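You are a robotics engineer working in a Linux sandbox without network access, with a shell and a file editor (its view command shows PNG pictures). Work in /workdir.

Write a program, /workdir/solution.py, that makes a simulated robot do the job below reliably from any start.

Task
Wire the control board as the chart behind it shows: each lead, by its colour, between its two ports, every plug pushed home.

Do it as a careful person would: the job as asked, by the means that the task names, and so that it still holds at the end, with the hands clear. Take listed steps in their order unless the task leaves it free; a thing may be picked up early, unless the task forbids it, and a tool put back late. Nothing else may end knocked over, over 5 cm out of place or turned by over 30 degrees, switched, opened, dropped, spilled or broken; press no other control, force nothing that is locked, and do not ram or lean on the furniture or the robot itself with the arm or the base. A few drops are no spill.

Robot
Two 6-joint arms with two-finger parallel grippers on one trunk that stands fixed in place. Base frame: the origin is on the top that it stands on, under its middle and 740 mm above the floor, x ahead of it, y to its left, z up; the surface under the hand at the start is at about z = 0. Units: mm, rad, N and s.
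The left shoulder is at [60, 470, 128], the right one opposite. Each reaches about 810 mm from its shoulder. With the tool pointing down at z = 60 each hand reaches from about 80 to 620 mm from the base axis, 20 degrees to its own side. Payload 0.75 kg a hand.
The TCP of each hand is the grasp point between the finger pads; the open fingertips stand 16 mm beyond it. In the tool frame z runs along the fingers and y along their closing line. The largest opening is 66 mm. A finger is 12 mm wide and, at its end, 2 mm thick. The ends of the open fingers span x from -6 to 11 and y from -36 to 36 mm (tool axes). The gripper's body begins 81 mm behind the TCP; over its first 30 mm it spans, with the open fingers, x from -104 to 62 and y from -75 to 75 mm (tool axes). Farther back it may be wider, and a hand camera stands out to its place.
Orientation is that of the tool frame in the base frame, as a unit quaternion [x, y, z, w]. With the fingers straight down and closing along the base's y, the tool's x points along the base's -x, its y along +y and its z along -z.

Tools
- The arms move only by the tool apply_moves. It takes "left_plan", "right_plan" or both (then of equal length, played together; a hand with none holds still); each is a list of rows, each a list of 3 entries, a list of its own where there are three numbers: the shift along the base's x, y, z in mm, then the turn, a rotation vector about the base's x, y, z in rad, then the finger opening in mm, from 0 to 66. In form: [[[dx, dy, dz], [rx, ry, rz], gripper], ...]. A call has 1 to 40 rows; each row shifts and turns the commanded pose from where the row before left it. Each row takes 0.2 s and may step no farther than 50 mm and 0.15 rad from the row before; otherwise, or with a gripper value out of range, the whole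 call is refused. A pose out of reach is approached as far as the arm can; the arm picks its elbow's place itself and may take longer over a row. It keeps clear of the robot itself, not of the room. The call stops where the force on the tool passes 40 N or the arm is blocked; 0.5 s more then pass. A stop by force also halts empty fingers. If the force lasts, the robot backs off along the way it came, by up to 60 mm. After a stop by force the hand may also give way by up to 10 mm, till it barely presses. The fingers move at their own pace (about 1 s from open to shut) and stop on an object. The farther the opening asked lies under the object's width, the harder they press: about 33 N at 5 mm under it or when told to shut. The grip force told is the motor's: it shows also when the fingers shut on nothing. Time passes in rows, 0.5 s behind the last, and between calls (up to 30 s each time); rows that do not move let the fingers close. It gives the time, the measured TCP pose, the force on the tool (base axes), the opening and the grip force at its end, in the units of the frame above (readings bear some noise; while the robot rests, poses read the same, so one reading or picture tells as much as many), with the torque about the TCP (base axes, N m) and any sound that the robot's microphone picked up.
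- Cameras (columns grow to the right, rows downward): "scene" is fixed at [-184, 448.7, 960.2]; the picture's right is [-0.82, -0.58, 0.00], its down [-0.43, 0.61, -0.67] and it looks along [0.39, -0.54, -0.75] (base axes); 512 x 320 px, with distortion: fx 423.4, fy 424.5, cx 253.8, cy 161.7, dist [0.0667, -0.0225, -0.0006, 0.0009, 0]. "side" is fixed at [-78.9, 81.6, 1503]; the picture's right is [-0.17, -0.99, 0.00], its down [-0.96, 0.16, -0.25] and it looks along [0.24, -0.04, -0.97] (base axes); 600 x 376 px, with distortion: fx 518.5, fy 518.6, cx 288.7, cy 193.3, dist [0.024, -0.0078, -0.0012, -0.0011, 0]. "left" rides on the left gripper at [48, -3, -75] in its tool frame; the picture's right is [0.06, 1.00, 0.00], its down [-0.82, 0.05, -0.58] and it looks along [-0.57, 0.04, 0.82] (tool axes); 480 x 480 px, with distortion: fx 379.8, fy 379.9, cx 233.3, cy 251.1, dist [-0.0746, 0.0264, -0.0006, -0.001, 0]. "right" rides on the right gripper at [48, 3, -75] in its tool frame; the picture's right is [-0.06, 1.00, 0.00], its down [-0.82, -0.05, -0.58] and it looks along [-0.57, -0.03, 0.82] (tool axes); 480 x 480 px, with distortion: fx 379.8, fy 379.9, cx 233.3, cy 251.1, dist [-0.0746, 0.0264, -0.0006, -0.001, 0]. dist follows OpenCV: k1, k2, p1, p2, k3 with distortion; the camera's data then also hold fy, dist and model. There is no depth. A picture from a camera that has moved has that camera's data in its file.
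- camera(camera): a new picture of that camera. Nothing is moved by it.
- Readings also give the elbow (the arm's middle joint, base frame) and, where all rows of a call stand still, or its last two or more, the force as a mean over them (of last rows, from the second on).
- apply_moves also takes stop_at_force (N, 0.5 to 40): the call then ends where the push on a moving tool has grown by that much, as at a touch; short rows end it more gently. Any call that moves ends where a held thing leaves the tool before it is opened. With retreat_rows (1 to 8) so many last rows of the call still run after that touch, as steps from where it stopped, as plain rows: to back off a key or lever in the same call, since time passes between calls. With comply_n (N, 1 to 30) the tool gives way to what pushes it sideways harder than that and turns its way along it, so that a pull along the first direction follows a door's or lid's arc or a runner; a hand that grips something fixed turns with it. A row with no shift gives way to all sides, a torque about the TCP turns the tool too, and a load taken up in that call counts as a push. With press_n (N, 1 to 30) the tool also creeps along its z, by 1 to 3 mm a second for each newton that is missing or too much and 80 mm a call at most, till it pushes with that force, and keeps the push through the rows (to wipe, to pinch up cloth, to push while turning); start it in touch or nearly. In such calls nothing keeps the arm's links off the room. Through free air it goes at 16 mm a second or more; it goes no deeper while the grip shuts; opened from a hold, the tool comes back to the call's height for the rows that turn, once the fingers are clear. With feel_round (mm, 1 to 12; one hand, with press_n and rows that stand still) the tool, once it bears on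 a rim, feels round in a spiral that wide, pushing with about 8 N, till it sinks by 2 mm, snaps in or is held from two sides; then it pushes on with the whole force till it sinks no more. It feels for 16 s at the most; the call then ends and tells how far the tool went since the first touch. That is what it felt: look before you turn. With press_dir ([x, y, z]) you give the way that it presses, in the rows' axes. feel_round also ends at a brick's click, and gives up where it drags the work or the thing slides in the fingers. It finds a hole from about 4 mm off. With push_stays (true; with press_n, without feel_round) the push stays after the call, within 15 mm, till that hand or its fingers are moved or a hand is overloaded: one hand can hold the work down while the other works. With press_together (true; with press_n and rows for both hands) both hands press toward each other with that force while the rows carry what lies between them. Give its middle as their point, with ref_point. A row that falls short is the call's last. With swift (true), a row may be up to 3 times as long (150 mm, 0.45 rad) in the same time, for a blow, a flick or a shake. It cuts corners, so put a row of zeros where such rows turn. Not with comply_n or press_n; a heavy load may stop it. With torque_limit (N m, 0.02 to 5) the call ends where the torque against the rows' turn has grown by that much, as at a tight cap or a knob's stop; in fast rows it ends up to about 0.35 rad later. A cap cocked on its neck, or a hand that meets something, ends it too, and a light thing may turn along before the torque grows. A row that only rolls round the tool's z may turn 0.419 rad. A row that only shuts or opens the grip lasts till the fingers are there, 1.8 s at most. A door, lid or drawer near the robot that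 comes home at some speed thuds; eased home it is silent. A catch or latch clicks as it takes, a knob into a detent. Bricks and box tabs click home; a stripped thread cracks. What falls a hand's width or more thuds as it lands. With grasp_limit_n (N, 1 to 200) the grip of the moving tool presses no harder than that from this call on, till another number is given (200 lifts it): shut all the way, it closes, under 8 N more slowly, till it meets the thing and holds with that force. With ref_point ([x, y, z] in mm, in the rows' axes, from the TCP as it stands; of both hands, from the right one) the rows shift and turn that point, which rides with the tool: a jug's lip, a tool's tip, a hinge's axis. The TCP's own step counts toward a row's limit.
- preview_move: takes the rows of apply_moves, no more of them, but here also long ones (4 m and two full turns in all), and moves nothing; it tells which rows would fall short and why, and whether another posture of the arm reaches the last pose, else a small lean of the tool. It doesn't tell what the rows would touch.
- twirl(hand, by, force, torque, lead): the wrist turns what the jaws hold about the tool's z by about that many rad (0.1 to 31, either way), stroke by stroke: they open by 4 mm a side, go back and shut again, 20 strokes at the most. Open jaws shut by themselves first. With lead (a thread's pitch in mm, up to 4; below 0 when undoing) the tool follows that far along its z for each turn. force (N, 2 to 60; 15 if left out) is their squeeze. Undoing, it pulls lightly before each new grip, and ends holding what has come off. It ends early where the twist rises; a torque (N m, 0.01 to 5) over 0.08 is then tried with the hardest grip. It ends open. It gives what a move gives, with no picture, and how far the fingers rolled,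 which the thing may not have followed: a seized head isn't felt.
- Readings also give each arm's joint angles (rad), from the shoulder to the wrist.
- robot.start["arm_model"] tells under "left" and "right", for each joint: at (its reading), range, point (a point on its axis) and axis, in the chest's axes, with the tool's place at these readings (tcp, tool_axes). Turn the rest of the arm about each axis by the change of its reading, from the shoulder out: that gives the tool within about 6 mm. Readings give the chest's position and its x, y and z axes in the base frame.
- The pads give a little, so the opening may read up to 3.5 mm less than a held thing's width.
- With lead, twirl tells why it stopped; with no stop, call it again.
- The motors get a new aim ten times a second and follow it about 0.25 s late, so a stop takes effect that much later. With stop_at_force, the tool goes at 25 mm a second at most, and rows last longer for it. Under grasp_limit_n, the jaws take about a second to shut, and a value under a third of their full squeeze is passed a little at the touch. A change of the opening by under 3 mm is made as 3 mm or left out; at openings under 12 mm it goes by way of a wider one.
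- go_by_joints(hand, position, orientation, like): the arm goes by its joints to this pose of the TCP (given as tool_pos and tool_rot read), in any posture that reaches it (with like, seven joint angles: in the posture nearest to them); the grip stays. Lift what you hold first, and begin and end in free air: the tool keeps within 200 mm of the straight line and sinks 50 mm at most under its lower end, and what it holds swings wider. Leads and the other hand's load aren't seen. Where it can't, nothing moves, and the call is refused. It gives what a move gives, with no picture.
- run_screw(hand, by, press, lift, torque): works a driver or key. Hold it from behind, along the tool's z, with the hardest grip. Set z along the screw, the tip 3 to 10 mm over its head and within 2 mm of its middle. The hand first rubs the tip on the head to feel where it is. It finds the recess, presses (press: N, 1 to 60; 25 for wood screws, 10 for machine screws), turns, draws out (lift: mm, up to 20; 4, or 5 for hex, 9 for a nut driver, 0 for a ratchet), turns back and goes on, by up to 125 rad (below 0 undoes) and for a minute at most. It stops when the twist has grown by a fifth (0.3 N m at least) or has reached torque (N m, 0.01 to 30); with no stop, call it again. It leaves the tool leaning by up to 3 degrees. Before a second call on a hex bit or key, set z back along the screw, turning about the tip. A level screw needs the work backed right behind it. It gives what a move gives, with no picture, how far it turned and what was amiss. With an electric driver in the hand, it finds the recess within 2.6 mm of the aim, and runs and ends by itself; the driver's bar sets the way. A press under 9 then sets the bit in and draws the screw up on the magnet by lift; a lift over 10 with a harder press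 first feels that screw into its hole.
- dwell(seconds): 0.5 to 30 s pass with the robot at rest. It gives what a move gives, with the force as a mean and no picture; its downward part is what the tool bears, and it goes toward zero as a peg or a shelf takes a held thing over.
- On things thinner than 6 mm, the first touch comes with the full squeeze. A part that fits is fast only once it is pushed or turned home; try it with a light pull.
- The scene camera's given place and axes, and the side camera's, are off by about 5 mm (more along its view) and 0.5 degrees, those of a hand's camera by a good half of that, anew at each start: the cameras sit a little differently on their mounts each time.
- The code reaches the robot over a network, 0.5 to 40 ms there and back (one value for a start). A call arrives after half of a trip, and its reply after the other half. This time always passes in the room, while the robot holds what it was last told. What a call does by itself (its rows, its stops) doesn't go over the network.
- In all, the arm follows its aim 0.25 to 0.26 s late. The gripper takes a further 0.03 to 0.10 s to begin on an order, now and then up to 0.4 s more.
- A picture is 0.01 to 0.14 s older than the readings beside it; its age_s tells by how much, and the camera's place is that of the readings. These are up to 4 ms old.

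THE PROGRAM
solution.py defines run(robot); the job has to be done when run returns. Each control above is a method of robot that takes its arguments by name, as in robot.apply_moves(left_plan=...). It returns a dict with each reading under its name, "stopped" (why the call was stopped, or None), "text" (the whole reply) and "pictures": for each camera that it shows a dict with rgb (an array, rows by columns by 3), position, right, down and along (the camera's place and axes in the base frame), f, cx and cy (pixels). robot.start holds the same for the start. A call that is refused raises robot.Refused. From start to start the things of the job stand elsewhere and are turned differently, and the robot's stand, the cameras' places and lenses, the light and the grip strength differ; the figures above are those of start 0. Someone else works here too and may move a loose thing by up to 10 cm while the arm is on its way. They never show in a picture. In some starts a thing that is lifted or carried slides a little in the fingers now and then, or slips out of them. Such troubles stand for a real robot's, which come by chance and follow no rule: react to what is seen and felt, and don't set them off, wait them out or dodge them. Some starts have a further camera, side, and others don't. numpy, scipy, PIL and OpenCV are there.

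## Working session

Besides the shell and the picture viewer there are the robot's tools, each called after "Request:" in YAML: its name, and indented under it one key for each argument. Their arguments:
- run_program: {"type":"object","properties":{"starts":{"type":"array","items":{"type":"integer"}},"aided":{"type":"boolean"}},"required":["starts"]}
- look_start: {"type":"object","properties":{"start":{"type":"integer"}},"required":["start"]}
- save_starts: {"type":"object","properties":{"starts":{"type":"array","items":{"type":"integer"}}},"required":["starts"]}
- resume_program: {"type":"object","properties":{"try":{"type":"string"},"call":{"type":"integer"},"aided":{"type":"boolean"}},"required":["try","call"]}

Start 0 reads:
t: 0.0
left_tool_pos: [396.5, 470.6, 299.5]
left_tool_rot: [0.001, 1.0, -0.001, -0.005]
left_force: [0.6, 0.2, 0.2]
left_torque: [0.0, 0.0, 0.0]
left_gripper_width: 66.0
left_grip_force: 0.0
left_joint angles: [-0.002, -0.042, 0.0, 1.381, 0.002, 1.813, -0.003]
left_elbow: [107.0, 469.9, 429.9]
right_tool_pos: [320.9, -379.1, 304.4]
right_tool_rot: [-0.001, 1.0, -0.002, -0.003]
right_force: [0.1, -0.1, -0.5]
right_torque: [-0.02, 0.02, -0.02]
right_gripper_width: 66.0
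right_grip_force: 0.2
right_joint angles: [0.337, -0.241, 0.0, 1.576, -0.002, 1.815, 0.333]
right_elbow: [47.0, -474.8, 434.0]
chest position: [0.2, 0.1, 128.0]
chest axes: [[1.0, 0.0004, 0.0], [-0.0004, 1.0, 0.0], [0.0, 0.0, 1.0]]
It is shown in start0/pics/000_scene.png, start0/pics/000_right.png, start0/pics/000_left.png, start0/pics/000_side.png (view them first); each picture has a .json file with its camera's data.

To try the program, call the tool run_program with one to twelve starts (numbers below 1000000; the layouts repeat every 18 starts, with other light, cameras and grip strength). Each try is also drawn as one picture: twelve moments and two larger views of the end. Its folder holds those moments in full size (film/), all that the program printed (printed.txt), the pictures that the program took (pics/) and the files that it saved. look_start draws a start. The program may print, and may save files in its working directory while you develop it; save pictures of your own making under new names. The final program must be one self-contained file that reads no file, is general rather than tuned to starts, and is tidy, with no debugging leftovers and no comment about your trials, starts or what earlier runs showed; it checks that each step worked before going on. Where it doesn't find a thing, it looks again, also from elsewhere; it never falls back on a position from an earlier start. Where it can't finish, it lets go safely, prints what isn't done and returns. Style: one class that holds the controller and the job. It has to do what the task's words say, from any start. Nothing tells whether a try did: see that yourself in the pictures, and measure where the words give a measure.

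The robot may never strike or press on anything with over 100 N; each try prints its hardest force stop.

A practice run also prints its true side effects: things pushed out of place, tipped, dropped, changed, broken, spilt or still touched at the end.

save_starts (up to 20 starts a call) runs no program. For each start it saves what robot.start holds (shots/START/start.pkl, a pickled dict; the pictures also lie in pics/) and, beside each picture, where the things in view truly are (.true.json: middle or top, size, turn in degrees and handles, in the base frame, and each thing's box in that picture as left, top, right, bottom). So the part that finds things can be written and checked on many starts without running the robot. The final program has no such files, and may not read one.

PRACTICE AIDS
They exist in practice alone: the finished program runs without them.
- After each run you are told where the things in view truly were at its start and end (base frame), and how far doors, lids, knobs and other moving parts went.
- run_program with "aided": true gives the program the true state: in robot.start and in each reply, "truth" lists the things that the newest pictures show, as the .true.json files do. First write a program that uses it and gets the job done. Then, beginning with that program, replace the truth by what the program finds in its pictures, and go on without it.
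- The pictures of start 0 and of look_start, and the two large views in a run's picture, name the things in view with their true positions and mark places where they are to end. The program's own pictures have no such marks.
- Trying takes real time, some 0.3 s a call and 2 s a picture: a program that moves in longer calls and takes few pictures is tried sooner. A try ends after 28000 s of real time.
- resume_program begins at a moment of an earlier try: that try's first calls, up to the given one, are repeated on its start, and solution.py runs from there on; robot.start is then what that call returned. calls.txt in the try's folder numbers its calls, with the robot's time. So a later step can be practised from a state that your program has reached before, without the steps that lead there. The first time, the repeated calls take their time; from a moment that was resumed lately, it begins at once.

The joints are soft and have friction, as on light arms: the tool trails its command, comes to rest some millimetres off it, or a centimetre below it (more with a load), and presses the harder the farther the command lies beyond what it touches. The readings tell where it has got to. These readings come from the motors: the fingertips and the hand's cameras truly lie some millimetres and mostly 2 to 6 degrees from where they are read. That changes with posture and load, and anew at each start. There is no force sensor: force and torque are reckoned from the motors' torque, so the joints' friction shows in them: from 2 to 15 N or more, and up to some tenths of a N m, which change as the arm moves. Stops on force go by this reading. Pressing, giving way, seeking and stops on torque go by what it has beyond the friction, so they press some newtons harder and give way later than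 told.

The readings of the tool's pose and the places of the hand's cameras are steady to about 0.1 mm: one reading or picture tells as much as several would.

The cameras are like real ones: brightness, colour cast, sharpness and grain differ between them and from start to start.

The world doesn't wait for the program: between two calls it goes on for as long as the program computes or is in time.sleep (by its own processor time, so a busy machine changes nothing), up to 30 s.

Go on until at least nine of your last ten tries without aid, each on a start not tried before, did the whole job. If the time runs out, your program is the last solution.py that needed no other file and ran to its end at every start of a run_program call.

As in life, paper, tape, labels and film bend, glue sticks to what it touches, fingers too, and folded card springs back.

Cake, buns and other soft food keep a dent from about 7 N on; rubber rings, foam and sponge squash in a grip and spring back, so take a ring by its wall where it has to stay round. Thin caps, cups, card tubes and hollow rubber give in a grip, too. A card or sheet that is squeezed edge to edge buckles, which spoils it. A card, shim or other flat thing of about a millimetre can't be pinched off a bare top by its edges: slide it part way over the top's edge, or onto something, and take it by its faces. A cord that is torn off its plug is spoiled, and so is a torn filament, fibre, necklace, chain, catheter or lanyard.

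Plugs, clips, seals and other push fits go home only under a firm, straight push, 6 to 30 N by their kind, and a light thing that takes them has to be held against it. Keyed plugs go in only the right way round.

```bash
cd /workdir; ls -laR . | head -50; cat start0/pics/*.json | head -150; nproc; free -g; python3 -V
```

```text
.:
total 16
drwxr-xr-x  4 agent agent 4096 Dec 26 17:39 .
drwxr-xr-x 22 root  root  4096 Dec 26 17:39 ..
drwxr-xr-x  2 agent agent 4096 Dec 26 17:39 pics
drwxr-xr-x  3 agent agent 4096 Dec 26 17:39 start0

./pics:
total 8
drwxr-xr-x 2 agent agent 4096 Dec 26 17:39 .
drwxr-xr-x 4 agent agent 4096 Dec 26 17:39 ..

./start0:
total 12
drwxr-xr-x 3 agent agent 4096 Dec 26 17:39 .
drwxr-xr-x 4 agent agent 4096 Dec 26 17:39 ..
drwxr-xr-x 2 agent agent 4096 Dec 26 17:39 pics

./start0/pics:
total 1256
drwxr-xr-x 2 agent agent   4096 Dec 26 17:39 .
drwxr-xr-x 3 agent agent   4096 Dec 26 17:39 ..
-rw-r--r-- 1 agent agent    274 Jan  1  1970 000_left.json
-rw-r--r-- 1 agent agent 312154 Jan  1  1970 000_left.png
-rw-r--r-- 1 agent agent    276 Jan  1  1970 000_right.json
-rw-r--r-- 1 agent agent 328277 Jan  1  1970 000_right.png
-rw-r--r-- 1 agent agent    275 Jan  1  1970 000_scene.json
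-rw-r--r-- 1 agent agent 263361 Jan  1  1970 000_scene.png
-rw-r--r-- 1 agent agent    275 Jan  1  1970 000_side.json
-rw-r--r-- 1 agent agent 347313 Jan  1  1970 000_side.png
{"position": [350.2, 467.4, 375.6], "right": [-0.0596, 0.9983, -0.0012], "down": [0.8228, 0.0498, 0.5661], "along": [0.5652, 0.0328, -0.8243], "f": 379.8, "cx": 233.3, "cy": 251.1, "fy": 379.9, "dist": [-0.0746, 0.0264, -0.0006, -0.001, 0], "model": "radial", "age_s": 0.02}{"position": [273.5, -376.1, 380.3], "right": [0.0564, 0.9984, -0.0045], "down": [0.8209, -0.0438, 0.5693], "along": [0.5682, -0.0358, -0.8221], "f": 379.8, "cx": 233.3, "cy": 251.1, "fy": 379.9, "dist": [-0.0746, 0.0264, -0.0006, -0.001, 0], "model": "radial", "age_s": 0.05}{"position": [-184.0, 448.7, 960.2], "right": [-0.8159, -0.5783, 0.0], "down": [-0.4308, 0.6079, -0.667], "along": [0.3857, -0.5442, -0.7451], "f": 423.4, "cx": 253.8, "cy": 161.7, "fy": 424.5, "dist": [0.0667, -0.0225, -0.0006, 0.0009, 0], "model": "radial", "age_s": 0.024}{"position": [-78.9, 81.6, 1503.0], "right": [-0.1655, -0.9862, 0.0], "down": [-0.9557, 0.1604, -0.2468], "along": [0.2434, -0.0408, -0.9691], "f": 518.5, "cx": 288.7, "cy": 193.3, "fy": 518.6, "dist": [0.024, -0.0078, -0.0012, -0.0011, 0], "model": "radial", "age_s": 0.051}2
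               total        used        free      shared  buff/cache   available
Mem:               3           0           3           0           0           3
Swap:              0           0           0
Python 3.13.15
```

View /workdir/start0/pics/000_scene.png

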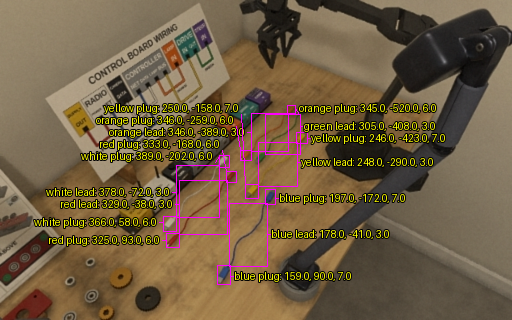

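View /workdir/start0/pics/000_right.png

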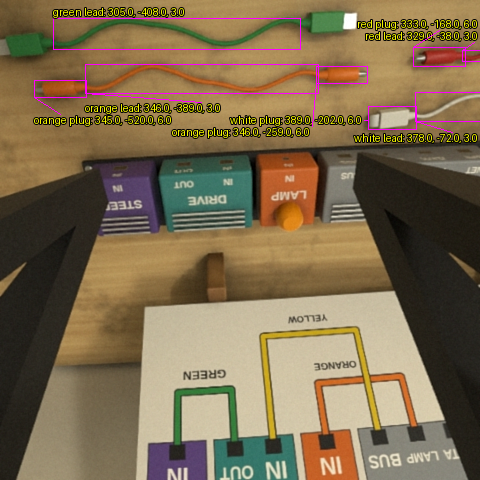

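View /workdir/start0/pics/000_left.png

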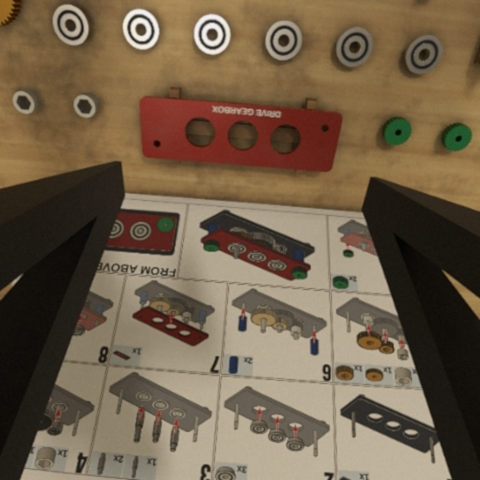

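View /workdir/start0/pics/000_side.png

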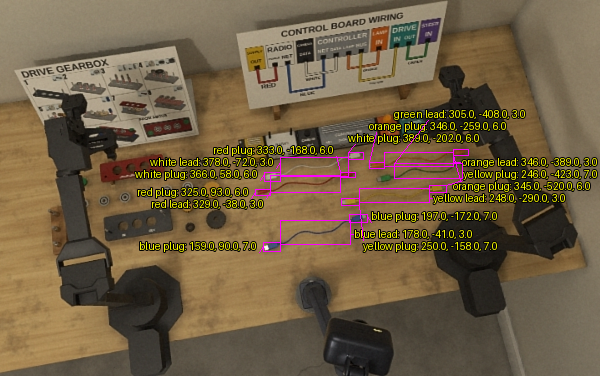

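Request:
save_starts:
  starts: [0,1,2,3,4,5,6,7,8,9,10,11,12,13,14,15,16,17]

```text
shots/0: start.pkl, pics/000_scene.true.json, pics/000_right.true.json, pics/000_left.true.json, pics/000_side.true.json
shots/1: start.pkl, pics/000_scene.true.json, pics/000_right.true.json, pics/000_left.true.json, pics/000_side.true.json
shots/2: start.pkl, pics/000_scene.true.json, pics/000_right.true.json, pics/000_left.true.json, pics/000_side.true.json
shots/3: start.pkl, pics/000_scene.true.json, pics/000_right.true.json, pics/000_left.true.json, pics/000_side.true.json
shots/4: start.pkl, pics/000_scene.true.json, pics/000_right.true.json, pics/000_left.true.json, pics/000_side.true.json
shots/5: start.pkl, pics/000_scene.true.json, pics/000_right.true.json, pics/000_left.true.json, pics/000_side.true.json
shots/6: start.pkl, pics/000_scene.true.json, pics/000_right.true.json, pics/000_left.true.json, pics/000_side.true.json
shots/7: start.pkl, pics/000_scene.true.json, pics/000_right.true.json, pics/000_left.true.json, pics/000_side.true.json
shots/8: start.pkl, pics/000_scene.true.json, pics/000_right.true.json, pics/000_left.true.json, pics/000_side.true.json
shots/9: start.pkl, pics/000_scene.true.json, pics/000_right.true.json, pics/000_left.true.json, pics/000_side.true.json
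shots/10: start.pkl, pics/000_scene.true.json, pics/000_right.true.json, pics/000_left.true.json, pics/000_side.true.json
shots/11: start.pkl, pics/000_scene.true.json, pics/000_right.true.json, pics/000_left.true.json, pics/000_side.true.json
shots/12: start.pkl, pics/000_scene.true.json, pics/000_right.true.json, pics/000_left.true.json, pics/000_side.true.json
shots/13: start.pkl, pics/000_scene.true.json, pics/000_right.true.json, pics/000_left.true.json, pics/000_side.true.json
shots/14: start.pkl, pics/000_scene.true.json, pics/000_right.true.json, pics/000_left.true.json, pics/000_side.true.json
shots/15: start.pkl, pics/000_scene.true.json, pics/000_right.true.json, pics/000_left.true.json, pics/000_side.true.json
shots/16: start.pkl, pics/000_scene.true.json, pics/000_right.true.json, pics/000_left.true.json, pics/000_side.true.json
shots/17: start.pkl, pics/000_scene.true.json, pics/000_right.true.json, pics/000_left.true.json, pics/000_side.true.json
```

```bash
cd /workdir; ls shots/*/pics | head -40; cat shots/0/pics/000_side.true.json; echo; python3 -c "
import pickle
s=pickle.load(open('shots/0/start.pkl','rb'))
for k,v in s.items():
    if k=='pictures':
        for c,p in v.items(): print(c,{a:(b if a!='rgb' else b.shape) for a,b in p.items()})
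    else: print(k,v)
"; pip list 2>/dev/null
```

```text
shots/0/pics:
000_left.json
000_left.png
000_left.true.json
000_right.json
000_right.png
000_right.true.json
000_scene.json
000_scene.png
000_scene.true.json
000_side.json
000_side.png
000_side.true.json

shots/1/pics:
000_left.json
000_left.png
000_left.true.json
000_right.json
000_right.png
000_right.true.json
000_scene.json
000_scene.png
000_scene.true.json
000_side.json
000_side.png
000_side.true.json

shots/10/pics:
000_left.json
000_left.png
000_left.true.json
000_right.json
000_right.png
000_right.true.json
000_scene.json
000_scene.png
000_scene.true.json
000_side.json
000_side.png
{"time_s": 0.0, "things": [{"name": "red lead", "centre": [329.0, -38.0, 3.0], "corners": [[325.0, 71.0, 6.0], [333.0, -147.0, 6.0], [333.0, -147.0, 6.0], [325.0, 71.0, 6.0]], "top_z": 6.0, "box": [270, 175, 340, 192]}, {"name": "red plug", "centre": [325.0, 93.0, 6.0], "size": [13.0, 13.0, 48.0], "yaw": 2.0, "tilt": 90, "foot_top_z": [0.0, 13.0], "box": [255, 189, 270, 195]}, {"name": "red plug", "centre": [333.0, -168.0, 6.0], "size": [13.0, 13.0, 48.0], "yaw": -178.0, "tilt": 90, "foot_top_z": [0.0, 13.0], "box": [340, 172, 355, 177]}, {"name": "blue lead", "centre": [178.0, -41.0, 3.0], "corners": [[162.0, 67.0, 7.0], [193.0, -149.0, 7.0], [193.0, -149.0, 7.0], [162.0, 67.0, 7.0]], "top_z": 7.0, "box": [280, 220, 350, 244]}, {"name": "blue plug", "centre": [159.0, 90.0, 7.0], "size": [16.0, 13.0, 51.0], "yaw": 8.0, "tilt": 90, "foot_top_z": [0.0, 13.0], "box": [263, 242, 280, 251]}, {"name": "blue plug", "centre": [197.0, -172.0, 7.0], "size": [16.0, 13.0, 51.0], "yaw": -172.0, "tilt": 90, "foot_top_z": [0.0, 13.0], "box": [349, 214, 367, 222]}, {"name": "white lead", "centre": [378.0, -72.0, 3.0], "corners": [[368.0, 36.0, 6.0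], [387.0, -181.0, 6.0], [387.0, -181.0, 6.0], [368.0, 36.0, 6.0]], "top_z": 6.0, "box": [280, 157, 348, 176]}, {"name": "white plug", "centre": [366.0, 58.0, 6.0], "size": [16.0, 12.0, 47.0], "yaw": 5.0, "tilt": 90, "foot_top_z": [0.0, 12.0], "box": [264, 172, 280, 181]}, {"name": "white plug", "centre": [389.0, -202.0, 6.0], "size": [16.0, 12.0, 47.0], "yaw": -175.0, "tilt": 90, "foot_top_z": [0.0, 12.0], "box": [348, 152, 363, 159]}, {"name": "orange lead", "centre": [346.0, -389.0, 3.0], "corners": [[345.0, -498.0, 6.0], [345.0, -498.0, 6.0], [346.0, -280.0, 6.0], [346.0, -280.0, 6.0]], "top_z": 6.0, "box": [384, 152, 453, 166]}, {"name": "orange plug", "centre": [346.0, -259.0, 6.0], "size": [13.0, 13.0, 48.0], "yaw": 0.0, "tilt": 90, "foot_top_z": [0.0, 13.0], "box": [369, 162, 384, 168]}, {"name": "orange plug", "centre": [345.0, -520.0, 6.0], "size": [13.0, 13.0, 48.0], "yaw": 180.0, "tilt": 90, "foot_top_z": [0.0, 13.0], "box": [453, 149, 468, 155]}, {"name": "yellow lead", "centre": [248.0, -290.0, 3.0], "corners": [[246.0, -399.0, 7.0], [246.0, -399.0, 7.0], [250.0, -181.0, 7.0], [250.0, -181.0, 7.0]], "top_z": 7.0, "box": [359, 188, 429, 202]}, {"name": "yellow plug", "centre": [250.0, -158.0, 7.0], "size": [16.0, 13.0, 51.0], "yaw": -1.0, "tilt": 90, "foot_top_z": [0.0, 13.0], "box": [341, 198, 359, 205]}, {"name": "yellow plug", "centre": [246.0, -423.0, 7.0], "size": [16.0, 13.0, 51.0], "yaw": 179.0, "tilt": 90, "foot_top_z": [0.0, 13.0], "box": [429, 185, 446, 192]}, {"name": "green lead", "centre": [305.0, -408.0, 3.0], "corners": [[307.0, -517.0, 7.0], [307.0, -517.0, 7.0], [303.0, -299.0, 7.0], [303.0, -299.0, 7.0]], "top_z": 7.0, "box": [394, 163, 462, 178]}]}
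stopped None
text t: 0.0
left_tool_pos: [396.5, 470.6, 299.5]
left_tool_rot: [0.001, 1.0, -0.001, -0.005]
left_force: [0.6, 0.2, 0.2]
left_torque: [0.0, 0.0, 0.0]
left_gripper_width: 66.0
left_grip_force: 0.0
left_joint angles: [-0.002, -0.042, 0.0, 1.381, 0.002, 1.813, -0.003]
left_elbow: [107.0, 469.9, 429.9]
right_tool_pos: [320.9, -379.1, 304.4]
right_tool_rot: [-0.001, 1.0, -0.002, -0.003]
right_force: [0.1, -0.1, -0.5]
right_torque: [-0.02, 0.02, -0.02]
right_gripper_width: 66.0
right_grip_force: 0.2
right_joint angles: [0.337, -0.241, 0.0, 1.576, -0.002, 1.815, 0.333]
right_elbow: [47.0, -474.8, 434.0]
chest position: [0.2, 0.1, 128.0]
chest axes: [[1.0, 0.0004, 0.0], [-0.0004, 1.0, 0.0], [0.0, 0.0, 1.0]]
t 0.0
left_tool_pos [396.5, 470.6, 299.5]
left_tool_rot [0.001, 1.0, -0.001, -0.005]
left_force [0.6, 0.2, 0.2]
left_torque [0.0, 0.0, 0.0]
left_gripper_width 66.0
left_grip_force 0.0
left_joint angles [-0.002, -0.042, 0.0, 1.381, 0.002, 1.813, -0.003]
left_elbow [107.0, 469.9, 429.9]
right_tool_pos [320.9, -379.1, 304.4]
right_tool_rot [-0.001, 1.0, -0.002, -0.003]
right_force [0.1, -0.1, -0.5]
right_torque [-0.02, 0.02, -0.02]
right_gripper_width 66.0
right_grip_force 0.2
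right_joint angles [0.337, -0.241, 0.0, 1.576, -0.002, 1.815, 0.333]
right_elbow [47.0, -474.8, 434.0]
chest position [0.2, 0.1, 128.0]
chest axes [[1.0, 0.0004, 0.0], [-0.0004, 1.0, 0.0], [0.0, 0.0, 1.0]]
scene {'position': array([-184. ,  448.7,  960.2]), 'right': array([-0.8159, -0.5783,  0.    ]), 'down': array([-0.4308,  0.6079, -0.667 ]), 'along': array([ 0.3857, -0.5442, -0.7451]), 'f': 423.4, 'cx': 253.8, 'cy': 161.7, 'fy': 424.5, 'dist': array([ 0.0667, -0.0225, -0.0006,  0.0009,  0.    ]), 'model': 'radial', 'age_s': 0.024, 'rgb': (320, 512, 3)}
right {'position': array([ 273.5, -376.1,  380.3]), 'right': array([ 0.0564,  0.9984, -0.0045]), 'down': array([ 0.8209, -0.0438,  0.5693]), 'along': array([ 0.5682, -0.0358, -0.8221]), 'f': 379.8, 'cx': 233.3, 'cy': 251.1, 'fy': 379.9, 'dist': array([-0.0746,  0.0264, -0.0006, -0.001 ,  0.    ]), 'model': 'radial', 'age_s': 0.05, 'rgb': (480, 480, 3)}
left {'position': array([350.2, 467.4, 375.6]), 'right': array([-0.0596,  0.9983, -0.0012]), 'down': array([0.8228, 0.0498, 0.5661]), 'along': array([ 0.5652,  0.0328, -0.8243]), 'f': 379.8, 'cx': 233.3, 'cy': 251.1, 'fy': 379.9, 'dist': array([-0.0746,  0.0264, -0.0006, -0.001 ,  0.    ]), 'model': 'radial', 'age_s': 0.02, 'rgb': (480, 480, 3)}
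side {'position': array([ -78.9,   81.6, 1503. ]), 'right': array([-0.1655, -0.9862,  0.    ]), 'down': array([-0.9557,  0.1604, -0.2468]), 'along': array([ 0.2434, -0.0408, -0.9691]), 'f': 518.5, 'cx': 288.7, 'cy': 193.3, 'fy': 518.6, 'dist': array([ 0.024 , -0.0078, -0.0012, -0.0011,  0.    ]), 'model': 'radial', 'age_s': 0.051, 'rgb': (376, 600, 3)}
arm_model {'left': {'at': [-0.00227, -0.04224, 0.0, 1.3809, 0.00122, 1.81375, -0.00419], 'range': [[-3.05433, 3.05433], [-1.81514, 1.22173], [0.0, 0.0], [0.03491, 3.10669], [-3.05433, 3.05433], [-1.8326, 2.19911], [-3.05433, 3.05433]], 'point': [[60.0, 470.0, -48.0], [60.0, 470.0, 0.0], [60.0, 470.0, 0.0], [106.8, 470.1, 302.3], [301.4, 470.5, 348.3], [398.8, 470.8, 371.3], [397.6, 470.6, 266.6]], 'axis': [[0.0, 0.0, -1.0], [-0.0022, 1.0, 0.0], [0.0, 0.0, 0.0], [-0.0022, 1.0, 0.0], [-0.9731, -0.0022, -0.2302], [-0.0019, 1.0, -0.0012], [0.0106, 0.0013, 0.9999]], 'slides': [False, False, False, False, False, False, False], 'tcp': [396.7, 470.5, 171.6], 'tool_axes': [[-1.0, 0.0014, 0.0098], [0.0014, 1.0, -0.0013], [-0.0098, -0.0013, -1.0]]}, 'right': {'at': [0.33702, -0.24173, 0.0, 1.57533, -0.00122, 1.81584, 0.33388], 'range': [[-3.05433, 3.05433], [-1.81514, 1.22173], [0.0, 0.0], [0.03491, 3.10669], [-3.05433, 3.05433], [-1.8326, 2.19911], [-3.05433, 3.05433]], 'point': [[60.0, -470.0, -48.0], [60.0, -470.0, 0.0], [60.0, -470.0, 0.0], [46.8, -474.6, 305.6], [230.3, -410.3, 352.6], [322.0, -378.2, 376.1], [321.3, -378.6, 271.3]], 'axis': [[0.0, 0.0, 1.0], [-0.3307, 0.9438, 0.0], [0.0, 0.0, 0.0], [-0.3307, 0.9438, 0.0], [0.9173, 0.3214, 0.235], [-0.3304, 0.9439, -0.0013], [-0.0071, -0.0038, -1.0]], 'slides': [False, False, False, False, False, False, False], 'tcp': [320.7, -379.0, 176.3], 'tool_axes': [[-1.0, -0.002, 0.0063],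 [-0.002, 1.0, -0.0038], [-0.0063, -0.0038, -1.0]]}}
```

```bash
cd /workdir; mkdir -p v; cat > mont.py <<'E'
import sys,cv2,numpy as np
def mont(files,out,cols,scale=1.0,crop=None):
    ims=[]
    for f in files:
        im=cv2.imread(f)
        if im is None: im=np.zeros((10,10,3),np.uint8)
        if crop: im=im[crop[1]:crop[3],crop[0]:crop[2]]
        im=cv2.resize(im,None,fx=scale,fy=scale,interpolation=cv2.INTER_CUBIC if scale>=1 else cv2.INTER_AREA)
        cv2.putText(im,'/'.join(f.split('/')[-3:]).replace('pics/',''),(2,12),0,0.4,(0,255,255),1)
        ims.append(im)
    h=max(i.shape[0] for i in ims);w=max(i.shape[1] for i in ims)
    rows=(len(ims)+cols-1)//cols
    M=np.zeros((rows*h,cols*w,3),np.uint8)
    for k,i in enumerate(ims): M[k//cols*h:k//cols*h+i.shape[0],k%cols*w:k%cols*w+i.shape[1]]=i
    cv2.imwrite(out,M)
if __name__=='__main__':
    a=sys.argv
    crop=None
    if ',' in a[4]: crop=[int(x) for x in a[4].split(',')]; fs=a[5:]
    else: fs=a[4:]
    mont(fs,a[1],int(a[2]),float(a[3]),crop)
E
python3 mont.py v/a.png 1 3 shots/0/pics/000_side.png; python3 mont.py v/b.png 1 3 shots/0/pics/000_scene.png;  python3 mont.py v/c.png 3 1.2 shots/{1,2,3,4,5,6,7,8,9}/pics/000_scene.png; python3 mont.py v/d.png 3 1 shots/{1,2,3,4,5,6,7,8,9}/pics/000_side.png; ls shots/*/pics/000_side.png | wc -l
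```

```text
18
```

View /workdir/v/a.png

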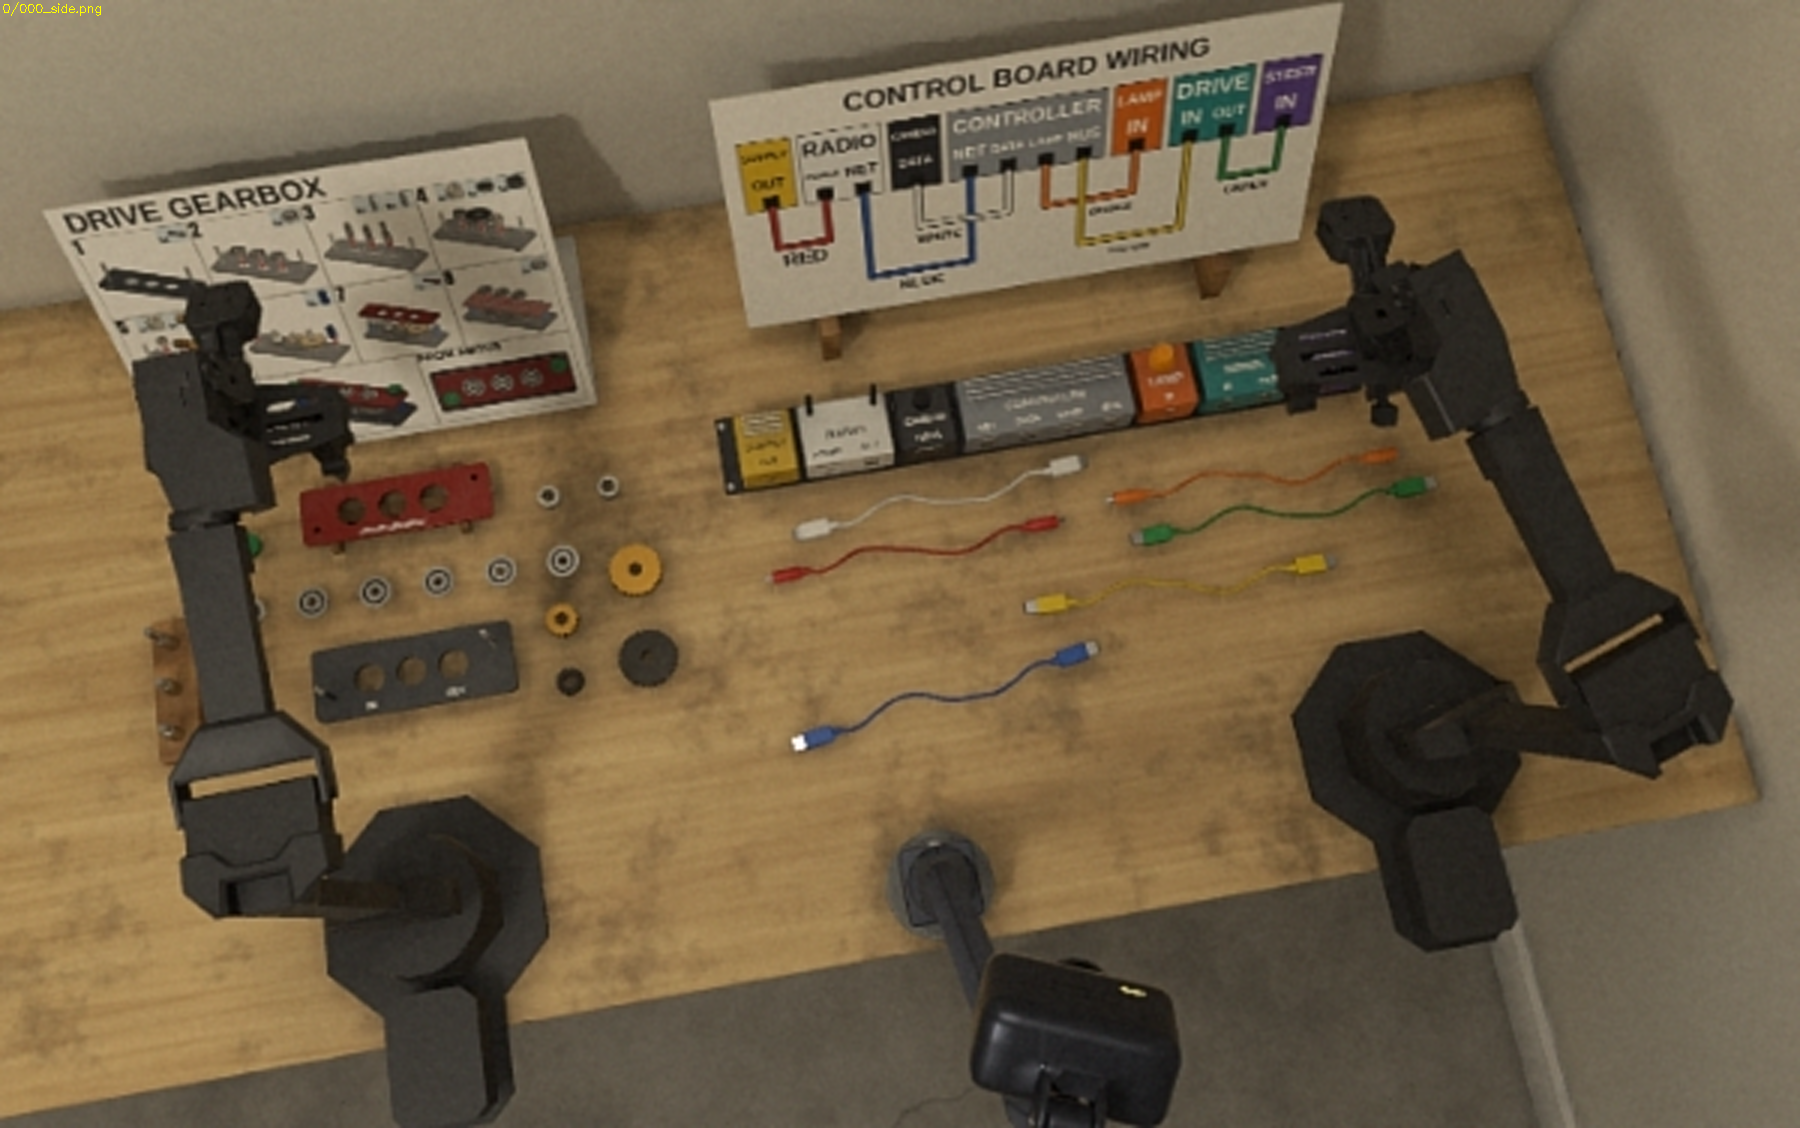

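View /workdir/v/c.png

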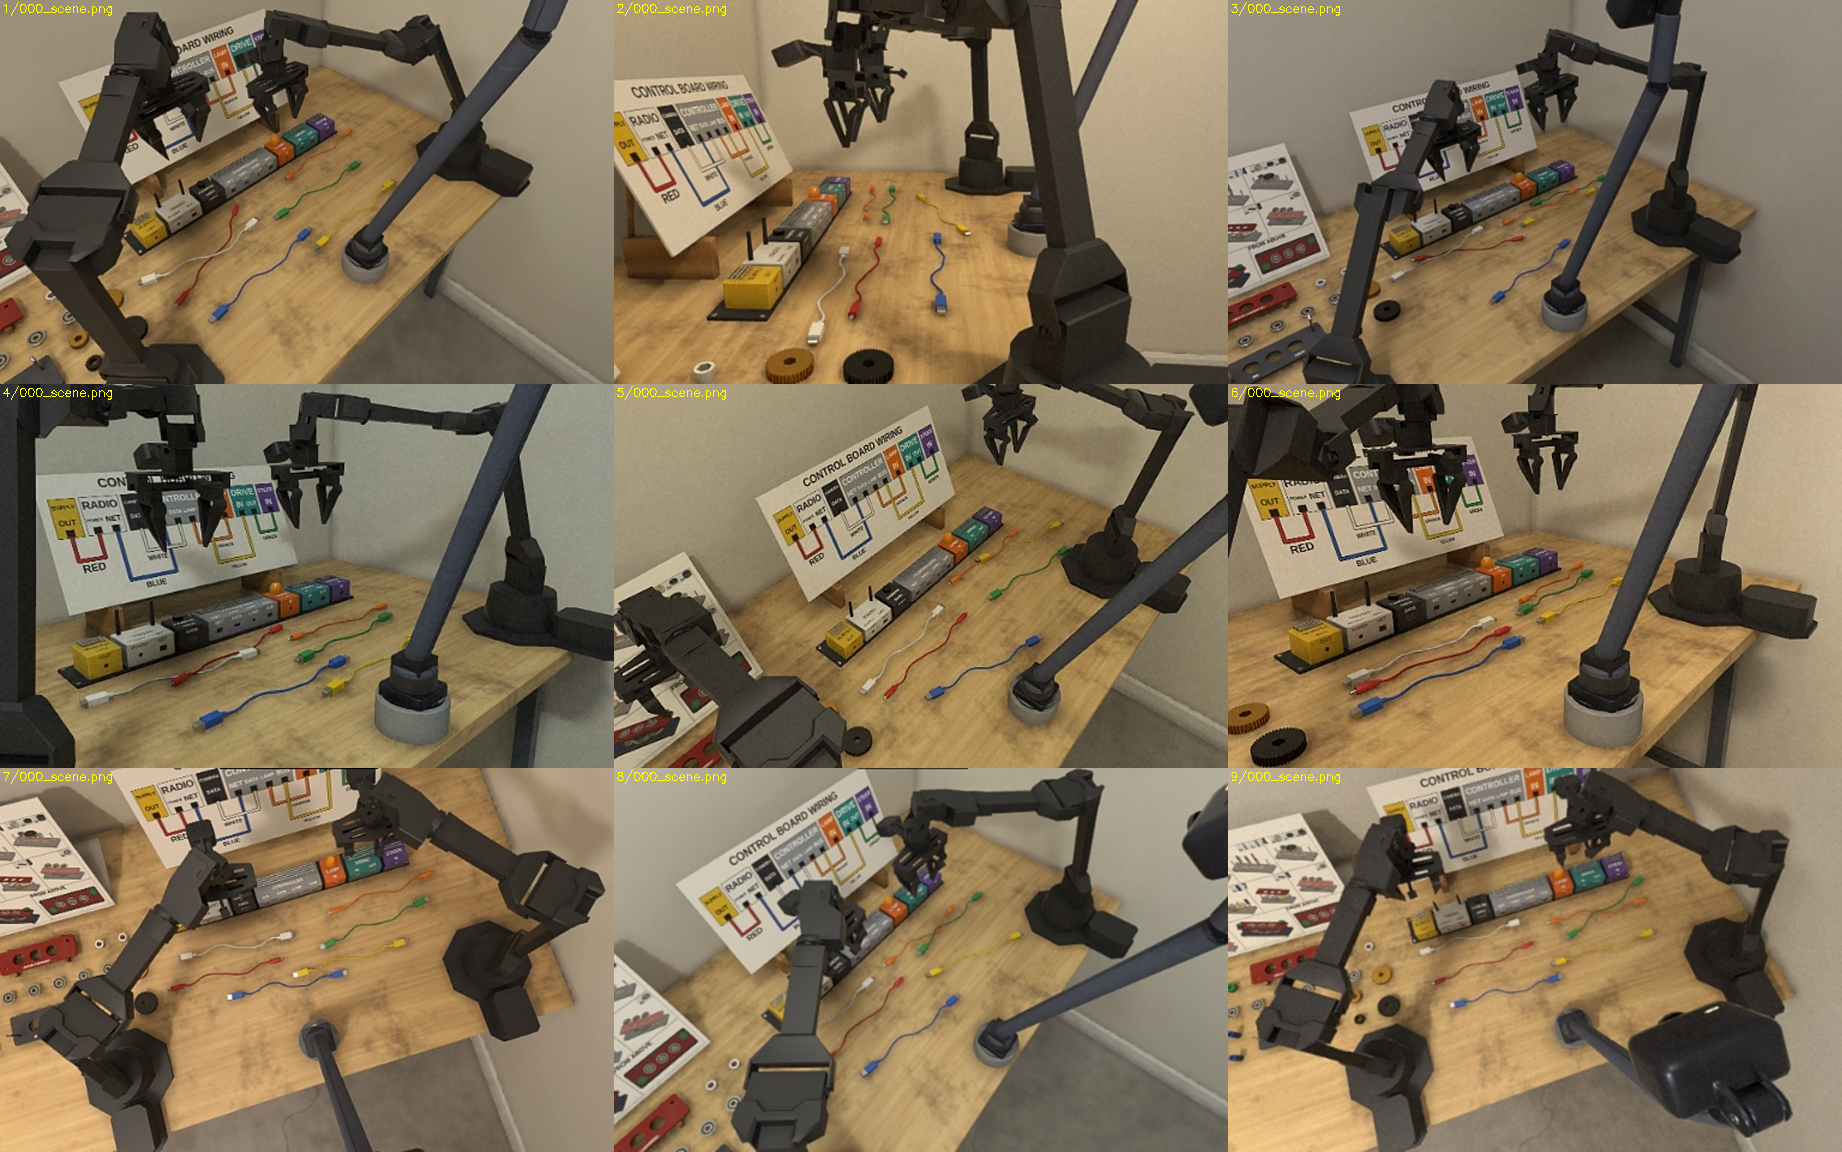

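```bash
cd /workdir; python3 mont.py v/d.png 3 1 shots/{1,2,3,4,5,6,7,8,9}/pics/000_side.png;python3 mont.py v/e.png 3 1 shots/{10,11,12,13,14,15,16,17}/pics/000_side.png; python3 - <<'E'
import json,pickle,glob
import numpy as np
names=set()
for s in range(18):
    st=pickle.load(open(f'shots/{s}/start.pkl','rb'))
    th={}
    for f in glob.glob(f'shots/{s}/pics/*.true.json'):
        for t in json.load(open(f))['things']:
            th[(t['name'],tuple(t['centre']))]=t
            names.add(t['name'])
    print(s,list(st['pictures']),st['left_tool_pos'],st['right_tool_pos'],st['chest position'],st['arm_model']['left']['point'][1],st['arm_model']['right']['point'][1])
    print('   ',' | '.join(f"{k[0][:3]} {k[1][0]:.0f},{k[1][1]:.0f},{k[1][2]:.0f} {t['yaw']:.0f}" for k,t in sorted(th.items()) if 'plug' in k[0]))
print(names)
E
```

```text
0 ['scene', 'right', 'left', 'side'] [396.5, 470.6, 299.5] [320.9, -379.1, 304.4] [0.2, 0.1, 128.0] [60.0, 470.0, 0.0] [60.0, -470.0, 0.0]
    blu 159,90,7 8 | blu 197,-172,7 -172 | ora 345,-520,6 180 | ora 346,-259,6 0 | red 325,93,6 2 | red 333,-168,6 -178 | whi 366,58,6 5 | whi 389,-202,6 -175 | yel 246,-423,7 179 | yel 250,-158,7 -1
1 ['scene', 'right', 'left', 'side'] [276.1, 221.9, 310.0] [289.9, -25.0, 232.7] [0.2, -0.1, 128.0] [60.0, 470.0, 0.0] [60.0, -470.0, 0.0]
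    blu 126,300,7 6 | blu 152,36,7 -174 | ora 323,-77,6 4 | ora 343,-338,6 -176 | red 207,334,6 19 | red 326,104,6 -143 | whi 263,103,6 -172 | whi 296,357,6 -19 | yel 105,25,7 2 | yel 116,-239,7 -178
2 ['scene', 'right', 'left', 'side'] [333.0, 121.1, 233.1] [317.5, -157.6, 235.0] [-0.0, 0.0, 128.1] [60.0, 470.0, 0.0] [60.0, -470.0, 0.0]
    blu 181,241,7 1 | blu 186,-24,7 -179 | ora 347,-146,6 5 | ora 368,-407,6 -175 | red 301,3,6 179 | red 303,264,6 -1 | whi 343,321,6 3 | whi 357,60,6 -177 | yel 131,-73,7 22 | yel 229,-319,7 -158
3 ['scene', 'right', 'left', 'side'] [352.2, 39.9, 234.1] [281.2, -215.8, 315.1] [-0.0, -0.2, 128.1] [60.0, 470.0, 0.0] [60.0, -470.0, 0.0]
    blu 138,79,7 10 | blu 185,-182,7 -170 | ora 360,-391,6 180 | ora 362,-130,6 0 | red 281,-101,6 158 | red 380,141,6 -22 | whi 354,216,6 7 | whi 384,-43,6 -173 | yel 321,-170,7 0 | yel 323,-435,7 -180
4 ['scene', 'right', 'left', 'side'] [323.8, 144.7, 233.7] [329.9, -128.8, 234.2] [0.0, -0.1, 127.9] [60.0, 470.0, 0.0] [60.0, -470.0, 0.0]
    blu 190,200,7 1 | blu 193,-65,7 -179 | ora 323,-355,6 179 | ora 326,-93,6 -1 | red 324,167,7 14 | red 382,-88,6 -167 | whi 329,25,6 174 | whi 356,285,6 -6 | yel 136,8,7 7 | yel 167,-255,7 -173
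5 ['scene', 'right', 'left', 'side'] [395.2, 469.9, 204.1] [296.9, -295.2, 338.3] [0.0, -0.2, 128.1] [60.0, 470.0, 0.0] [60.0, -470.0, 0.0]
    blu 79,-141,7 161 | blu 164,110,7 -19 | ora 324,-449,6 177 | ora 339,-188,6 -3 | red 239,168,6 1 | red 246,-94,6 -179 | whi 285,186,6 4 | whi 304,-74,6 -176 | yel 246,-557,7 162 | yel 329,-305,7 -18
6 ['scene', 'right', 'left', 'side'] [288.7, 28.5, 232.1] [347.6, -320.3, 235.3] [-0.1, 0.1, 128.0] [60.0, 470.0, 0.0] [60.0, -470.0, 0.0]
    blu 235,-87,7 176 | blu 255,177,7 -4 | ora 348,-250,6 10 | ora 394,-507,6 -170 | red 279,-108,6 175 | red 302,152,6 -5 | whi 329,-119,6 179 | whi 335,142,6 -1 | yel 255,-206,7 1 | yel 258,-471,7 -179
7 ['scene', 'right', 'left', 'side'] [337.3, 109.6, 233.7] [361.0, -211.8, 234.6] [0.1, 0.0, 128.0] [60.0, 470.0, 0.0] [60.0, -470.0, 0.0]
    blu 142,-98,7 175 | blu 165,166,7 -5 | ora 305,-144,6 5 | ora 328,-404,6 -175 | red 223,46,6 178 | red 230,307,6 -2 | whi 278,2,6 175 | whi 301,262,6 -5 | yel 172,-10,7 0 | yel 173,-275,7 -180
8 ['scene', 'right', 'left', 'side'] [324.1, 143.3, 233.8] [327.2, -135.2, 234.1] [-0.1, -0.0, 127.8] [60.0, 470.0, 0.0] [60.0, -470.0, 0.0]
    blu 150,-39,7 170 | blu 197,222,7 -10 | ora 334,-286,7 -172 | ora 354,-32,6 -7 | red 287,265,6 1 | red 293,4,6 -179 | whi 355,56,6 178 | whi 366,317,6 -2 | yel 129,-320,7 156 | yel 237,-77,7 -24
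9 ['scene', 'right', 'left', 'side'] [378.8, 257.5, 234.5] [336.0, -111.8, 262.1] [-0.0, -0.2, 128.1] [60.0, 470.0, 0.0] [60.0, -470.0, 0.0]
    blu 145,-2,7 177 | blu 161,262,7 -3 | ora 286,-319,6 -179 | ora 305,-61,6 -2 | red 239,296,6 5 | red 261,36,6 -175 | whi 334,312,6 1 | whi 337,51,6 -179 | yel 185,-297,7 -180 | yel 185,-32,7 0
10 ['scene', 'right', 'left', 'side'] [337.4, 109.7, 233.0] [327.1, -136.3, 234.1] [-0.1, -0.1, 128.1] [60.0, 470.0, 0.0] [60.0, -470.0, 0.0]
    blu 109,181,7 18 | blu 191,-71,7 -162 | ora 285,-14,6 13 | ora 343,-269,6 -167 | red 350,314,6 8 | red 387,55,6 -173 | whi 365,206,6 3 | whi 378,-55,6 -177 | yel 146,30,7 22 | yel 244,-216,7 -158
11 ['scene', 'right', 'left', 'side'] [302.8, 184.7, 272.8] [335.1, -113.8, 232.9] [-0.1, 0.2, 128.1] [60.0, 470.0, 0.0] [60.0, -470.0, 0.0]
    blu 178,244,7 3 | blu 192,-21,7 -177 | ora 336,-64,6 7 | ora 367,-324,6 -173 | red 281,87,6 167 | red 338,342,6 -13 | whi 368,65,6 179 | whi 373,326,6 -1 | yel 211,-230,7 173 | yel 242,34,7 -7
12 ['scene', 'right', 'left', 'side'] [309.1, 173.0, 234.1] [338.3, -103.8, 233.1] [-0.2, -0.1, 128.0] [60.0, 470.0, 0.0] [60.0, -470.0, 0.0]
    blu 124,173,7 12 | blu 178,-86,7 -168 | ora 333,-111,6 13 | ora 392,-365,6 -167 | red 279,16,6 179 | red 284,278,6 -1 | whi 336,283,6 11 | whi 387,27,6 -169 | yel 149,-245,7 174 | yel 174,18,7 -6
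13 ['scene', 'right', 'left', 'side'] [313.7, 165.4, 234.5] [336.8, -108.5, 233.1] [0.1, -0.1, 127.8] [60.0, 470.0, 0.0] [60.0, -470.0, 0.0]
    blu 151,-31,7 172 | blu 187,232,7 -8 | ora 386,-46,6 2 | ora 394,-307,6 -178 | red 278,246,6 1 | red 285,-15,6 -179 | whi 328,-12,6 177 | whi 340,249,6 -3 | yel 155,-110,7 19 | yel 241,-361,7 -161
14 ['scene', 'right', 'left', 'side'] [336.7, 110.6, 233.9] [330.0, -128.9, 262.3] [-0.2, 0.1, 127.8] [60.0, 470.0, 0.0] [60.0, -470.0, 0.0]
    blu 160,-50,7 178 | blu 167,215,7 -2 | ora 391,-135,6 1 | ora 396,-396,6 -179 | red 287,293,6 3 | red 300,32,6 -177 | whi 339,17,6 176 | whi 357,277,6 -4 | yel 180,-361,7 173 | yel 211,-98,7 -7
15 ['scene', 'right', 'left', 'side'] [324.8, 141.6, 255.5] [323.0, -145.3, 234.5] [0.1, 0.1, 128.0] [60.0, 470.0, 0.0] [60.0, -470.0, 0.0]
    blu 167,-29,7 179 | blu 169,236,7 -1 | ora 326,-339,6 169 | ora 374,-82,6 -11 | red 288,22,6 180 | red 288,284,6 0 | whi 327,256,6 3 | whi 342,-4,6 -177 | yel 153,50,7 6 | yel 178,-214,7 -175
16 ['scene', 'right', 'left', 'side'] [290.0, 9.9, 231.7] [331.8, -255.6, 269.0] [-0.1, -0.1, 128.0] [60.0, 470.0, 0.0] [60.0, -470.0, 0.0]
    blu 190,-100,7 171 | blu 231,162,7 -9 | ora 321,-344,6 176 | ora 329,-83,6 0 | red 320,152,6 9 | red 362,-105,6 -171 | whi 375,54,6 3 | whi 388,-206,6 -177 | yel 241,-471,7 180 | yel 242,-206,7 0
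17 ['scene', 'right', 'left', 'side'] [327.1, 135.8, 233.9] [318.9, -154.5, 234.0] [-0.1, -0.1, 128.1] [60.0, 470.0, 0.0] [60.0, -470.0, 0.0]
    blu 146,-68,7 172 | blu 182,195,7 -8 | ora 338,-387,6 176 | ora 357,-126,6 -4 | red 297,-7,6 177 | red 308,255,6 -3 | whi 362,-3,6 178 | whi 369,258,6 -2 | yel 136,21,7 13 | yel 195,-238,7 -167
{'white lead', 'green lead', 'orange lead', 'blue lead', 'red plug', 'white plug', 'yellow plug', 'orange plug', 'yellow lead', 'red lead', 'blue plug'}
```

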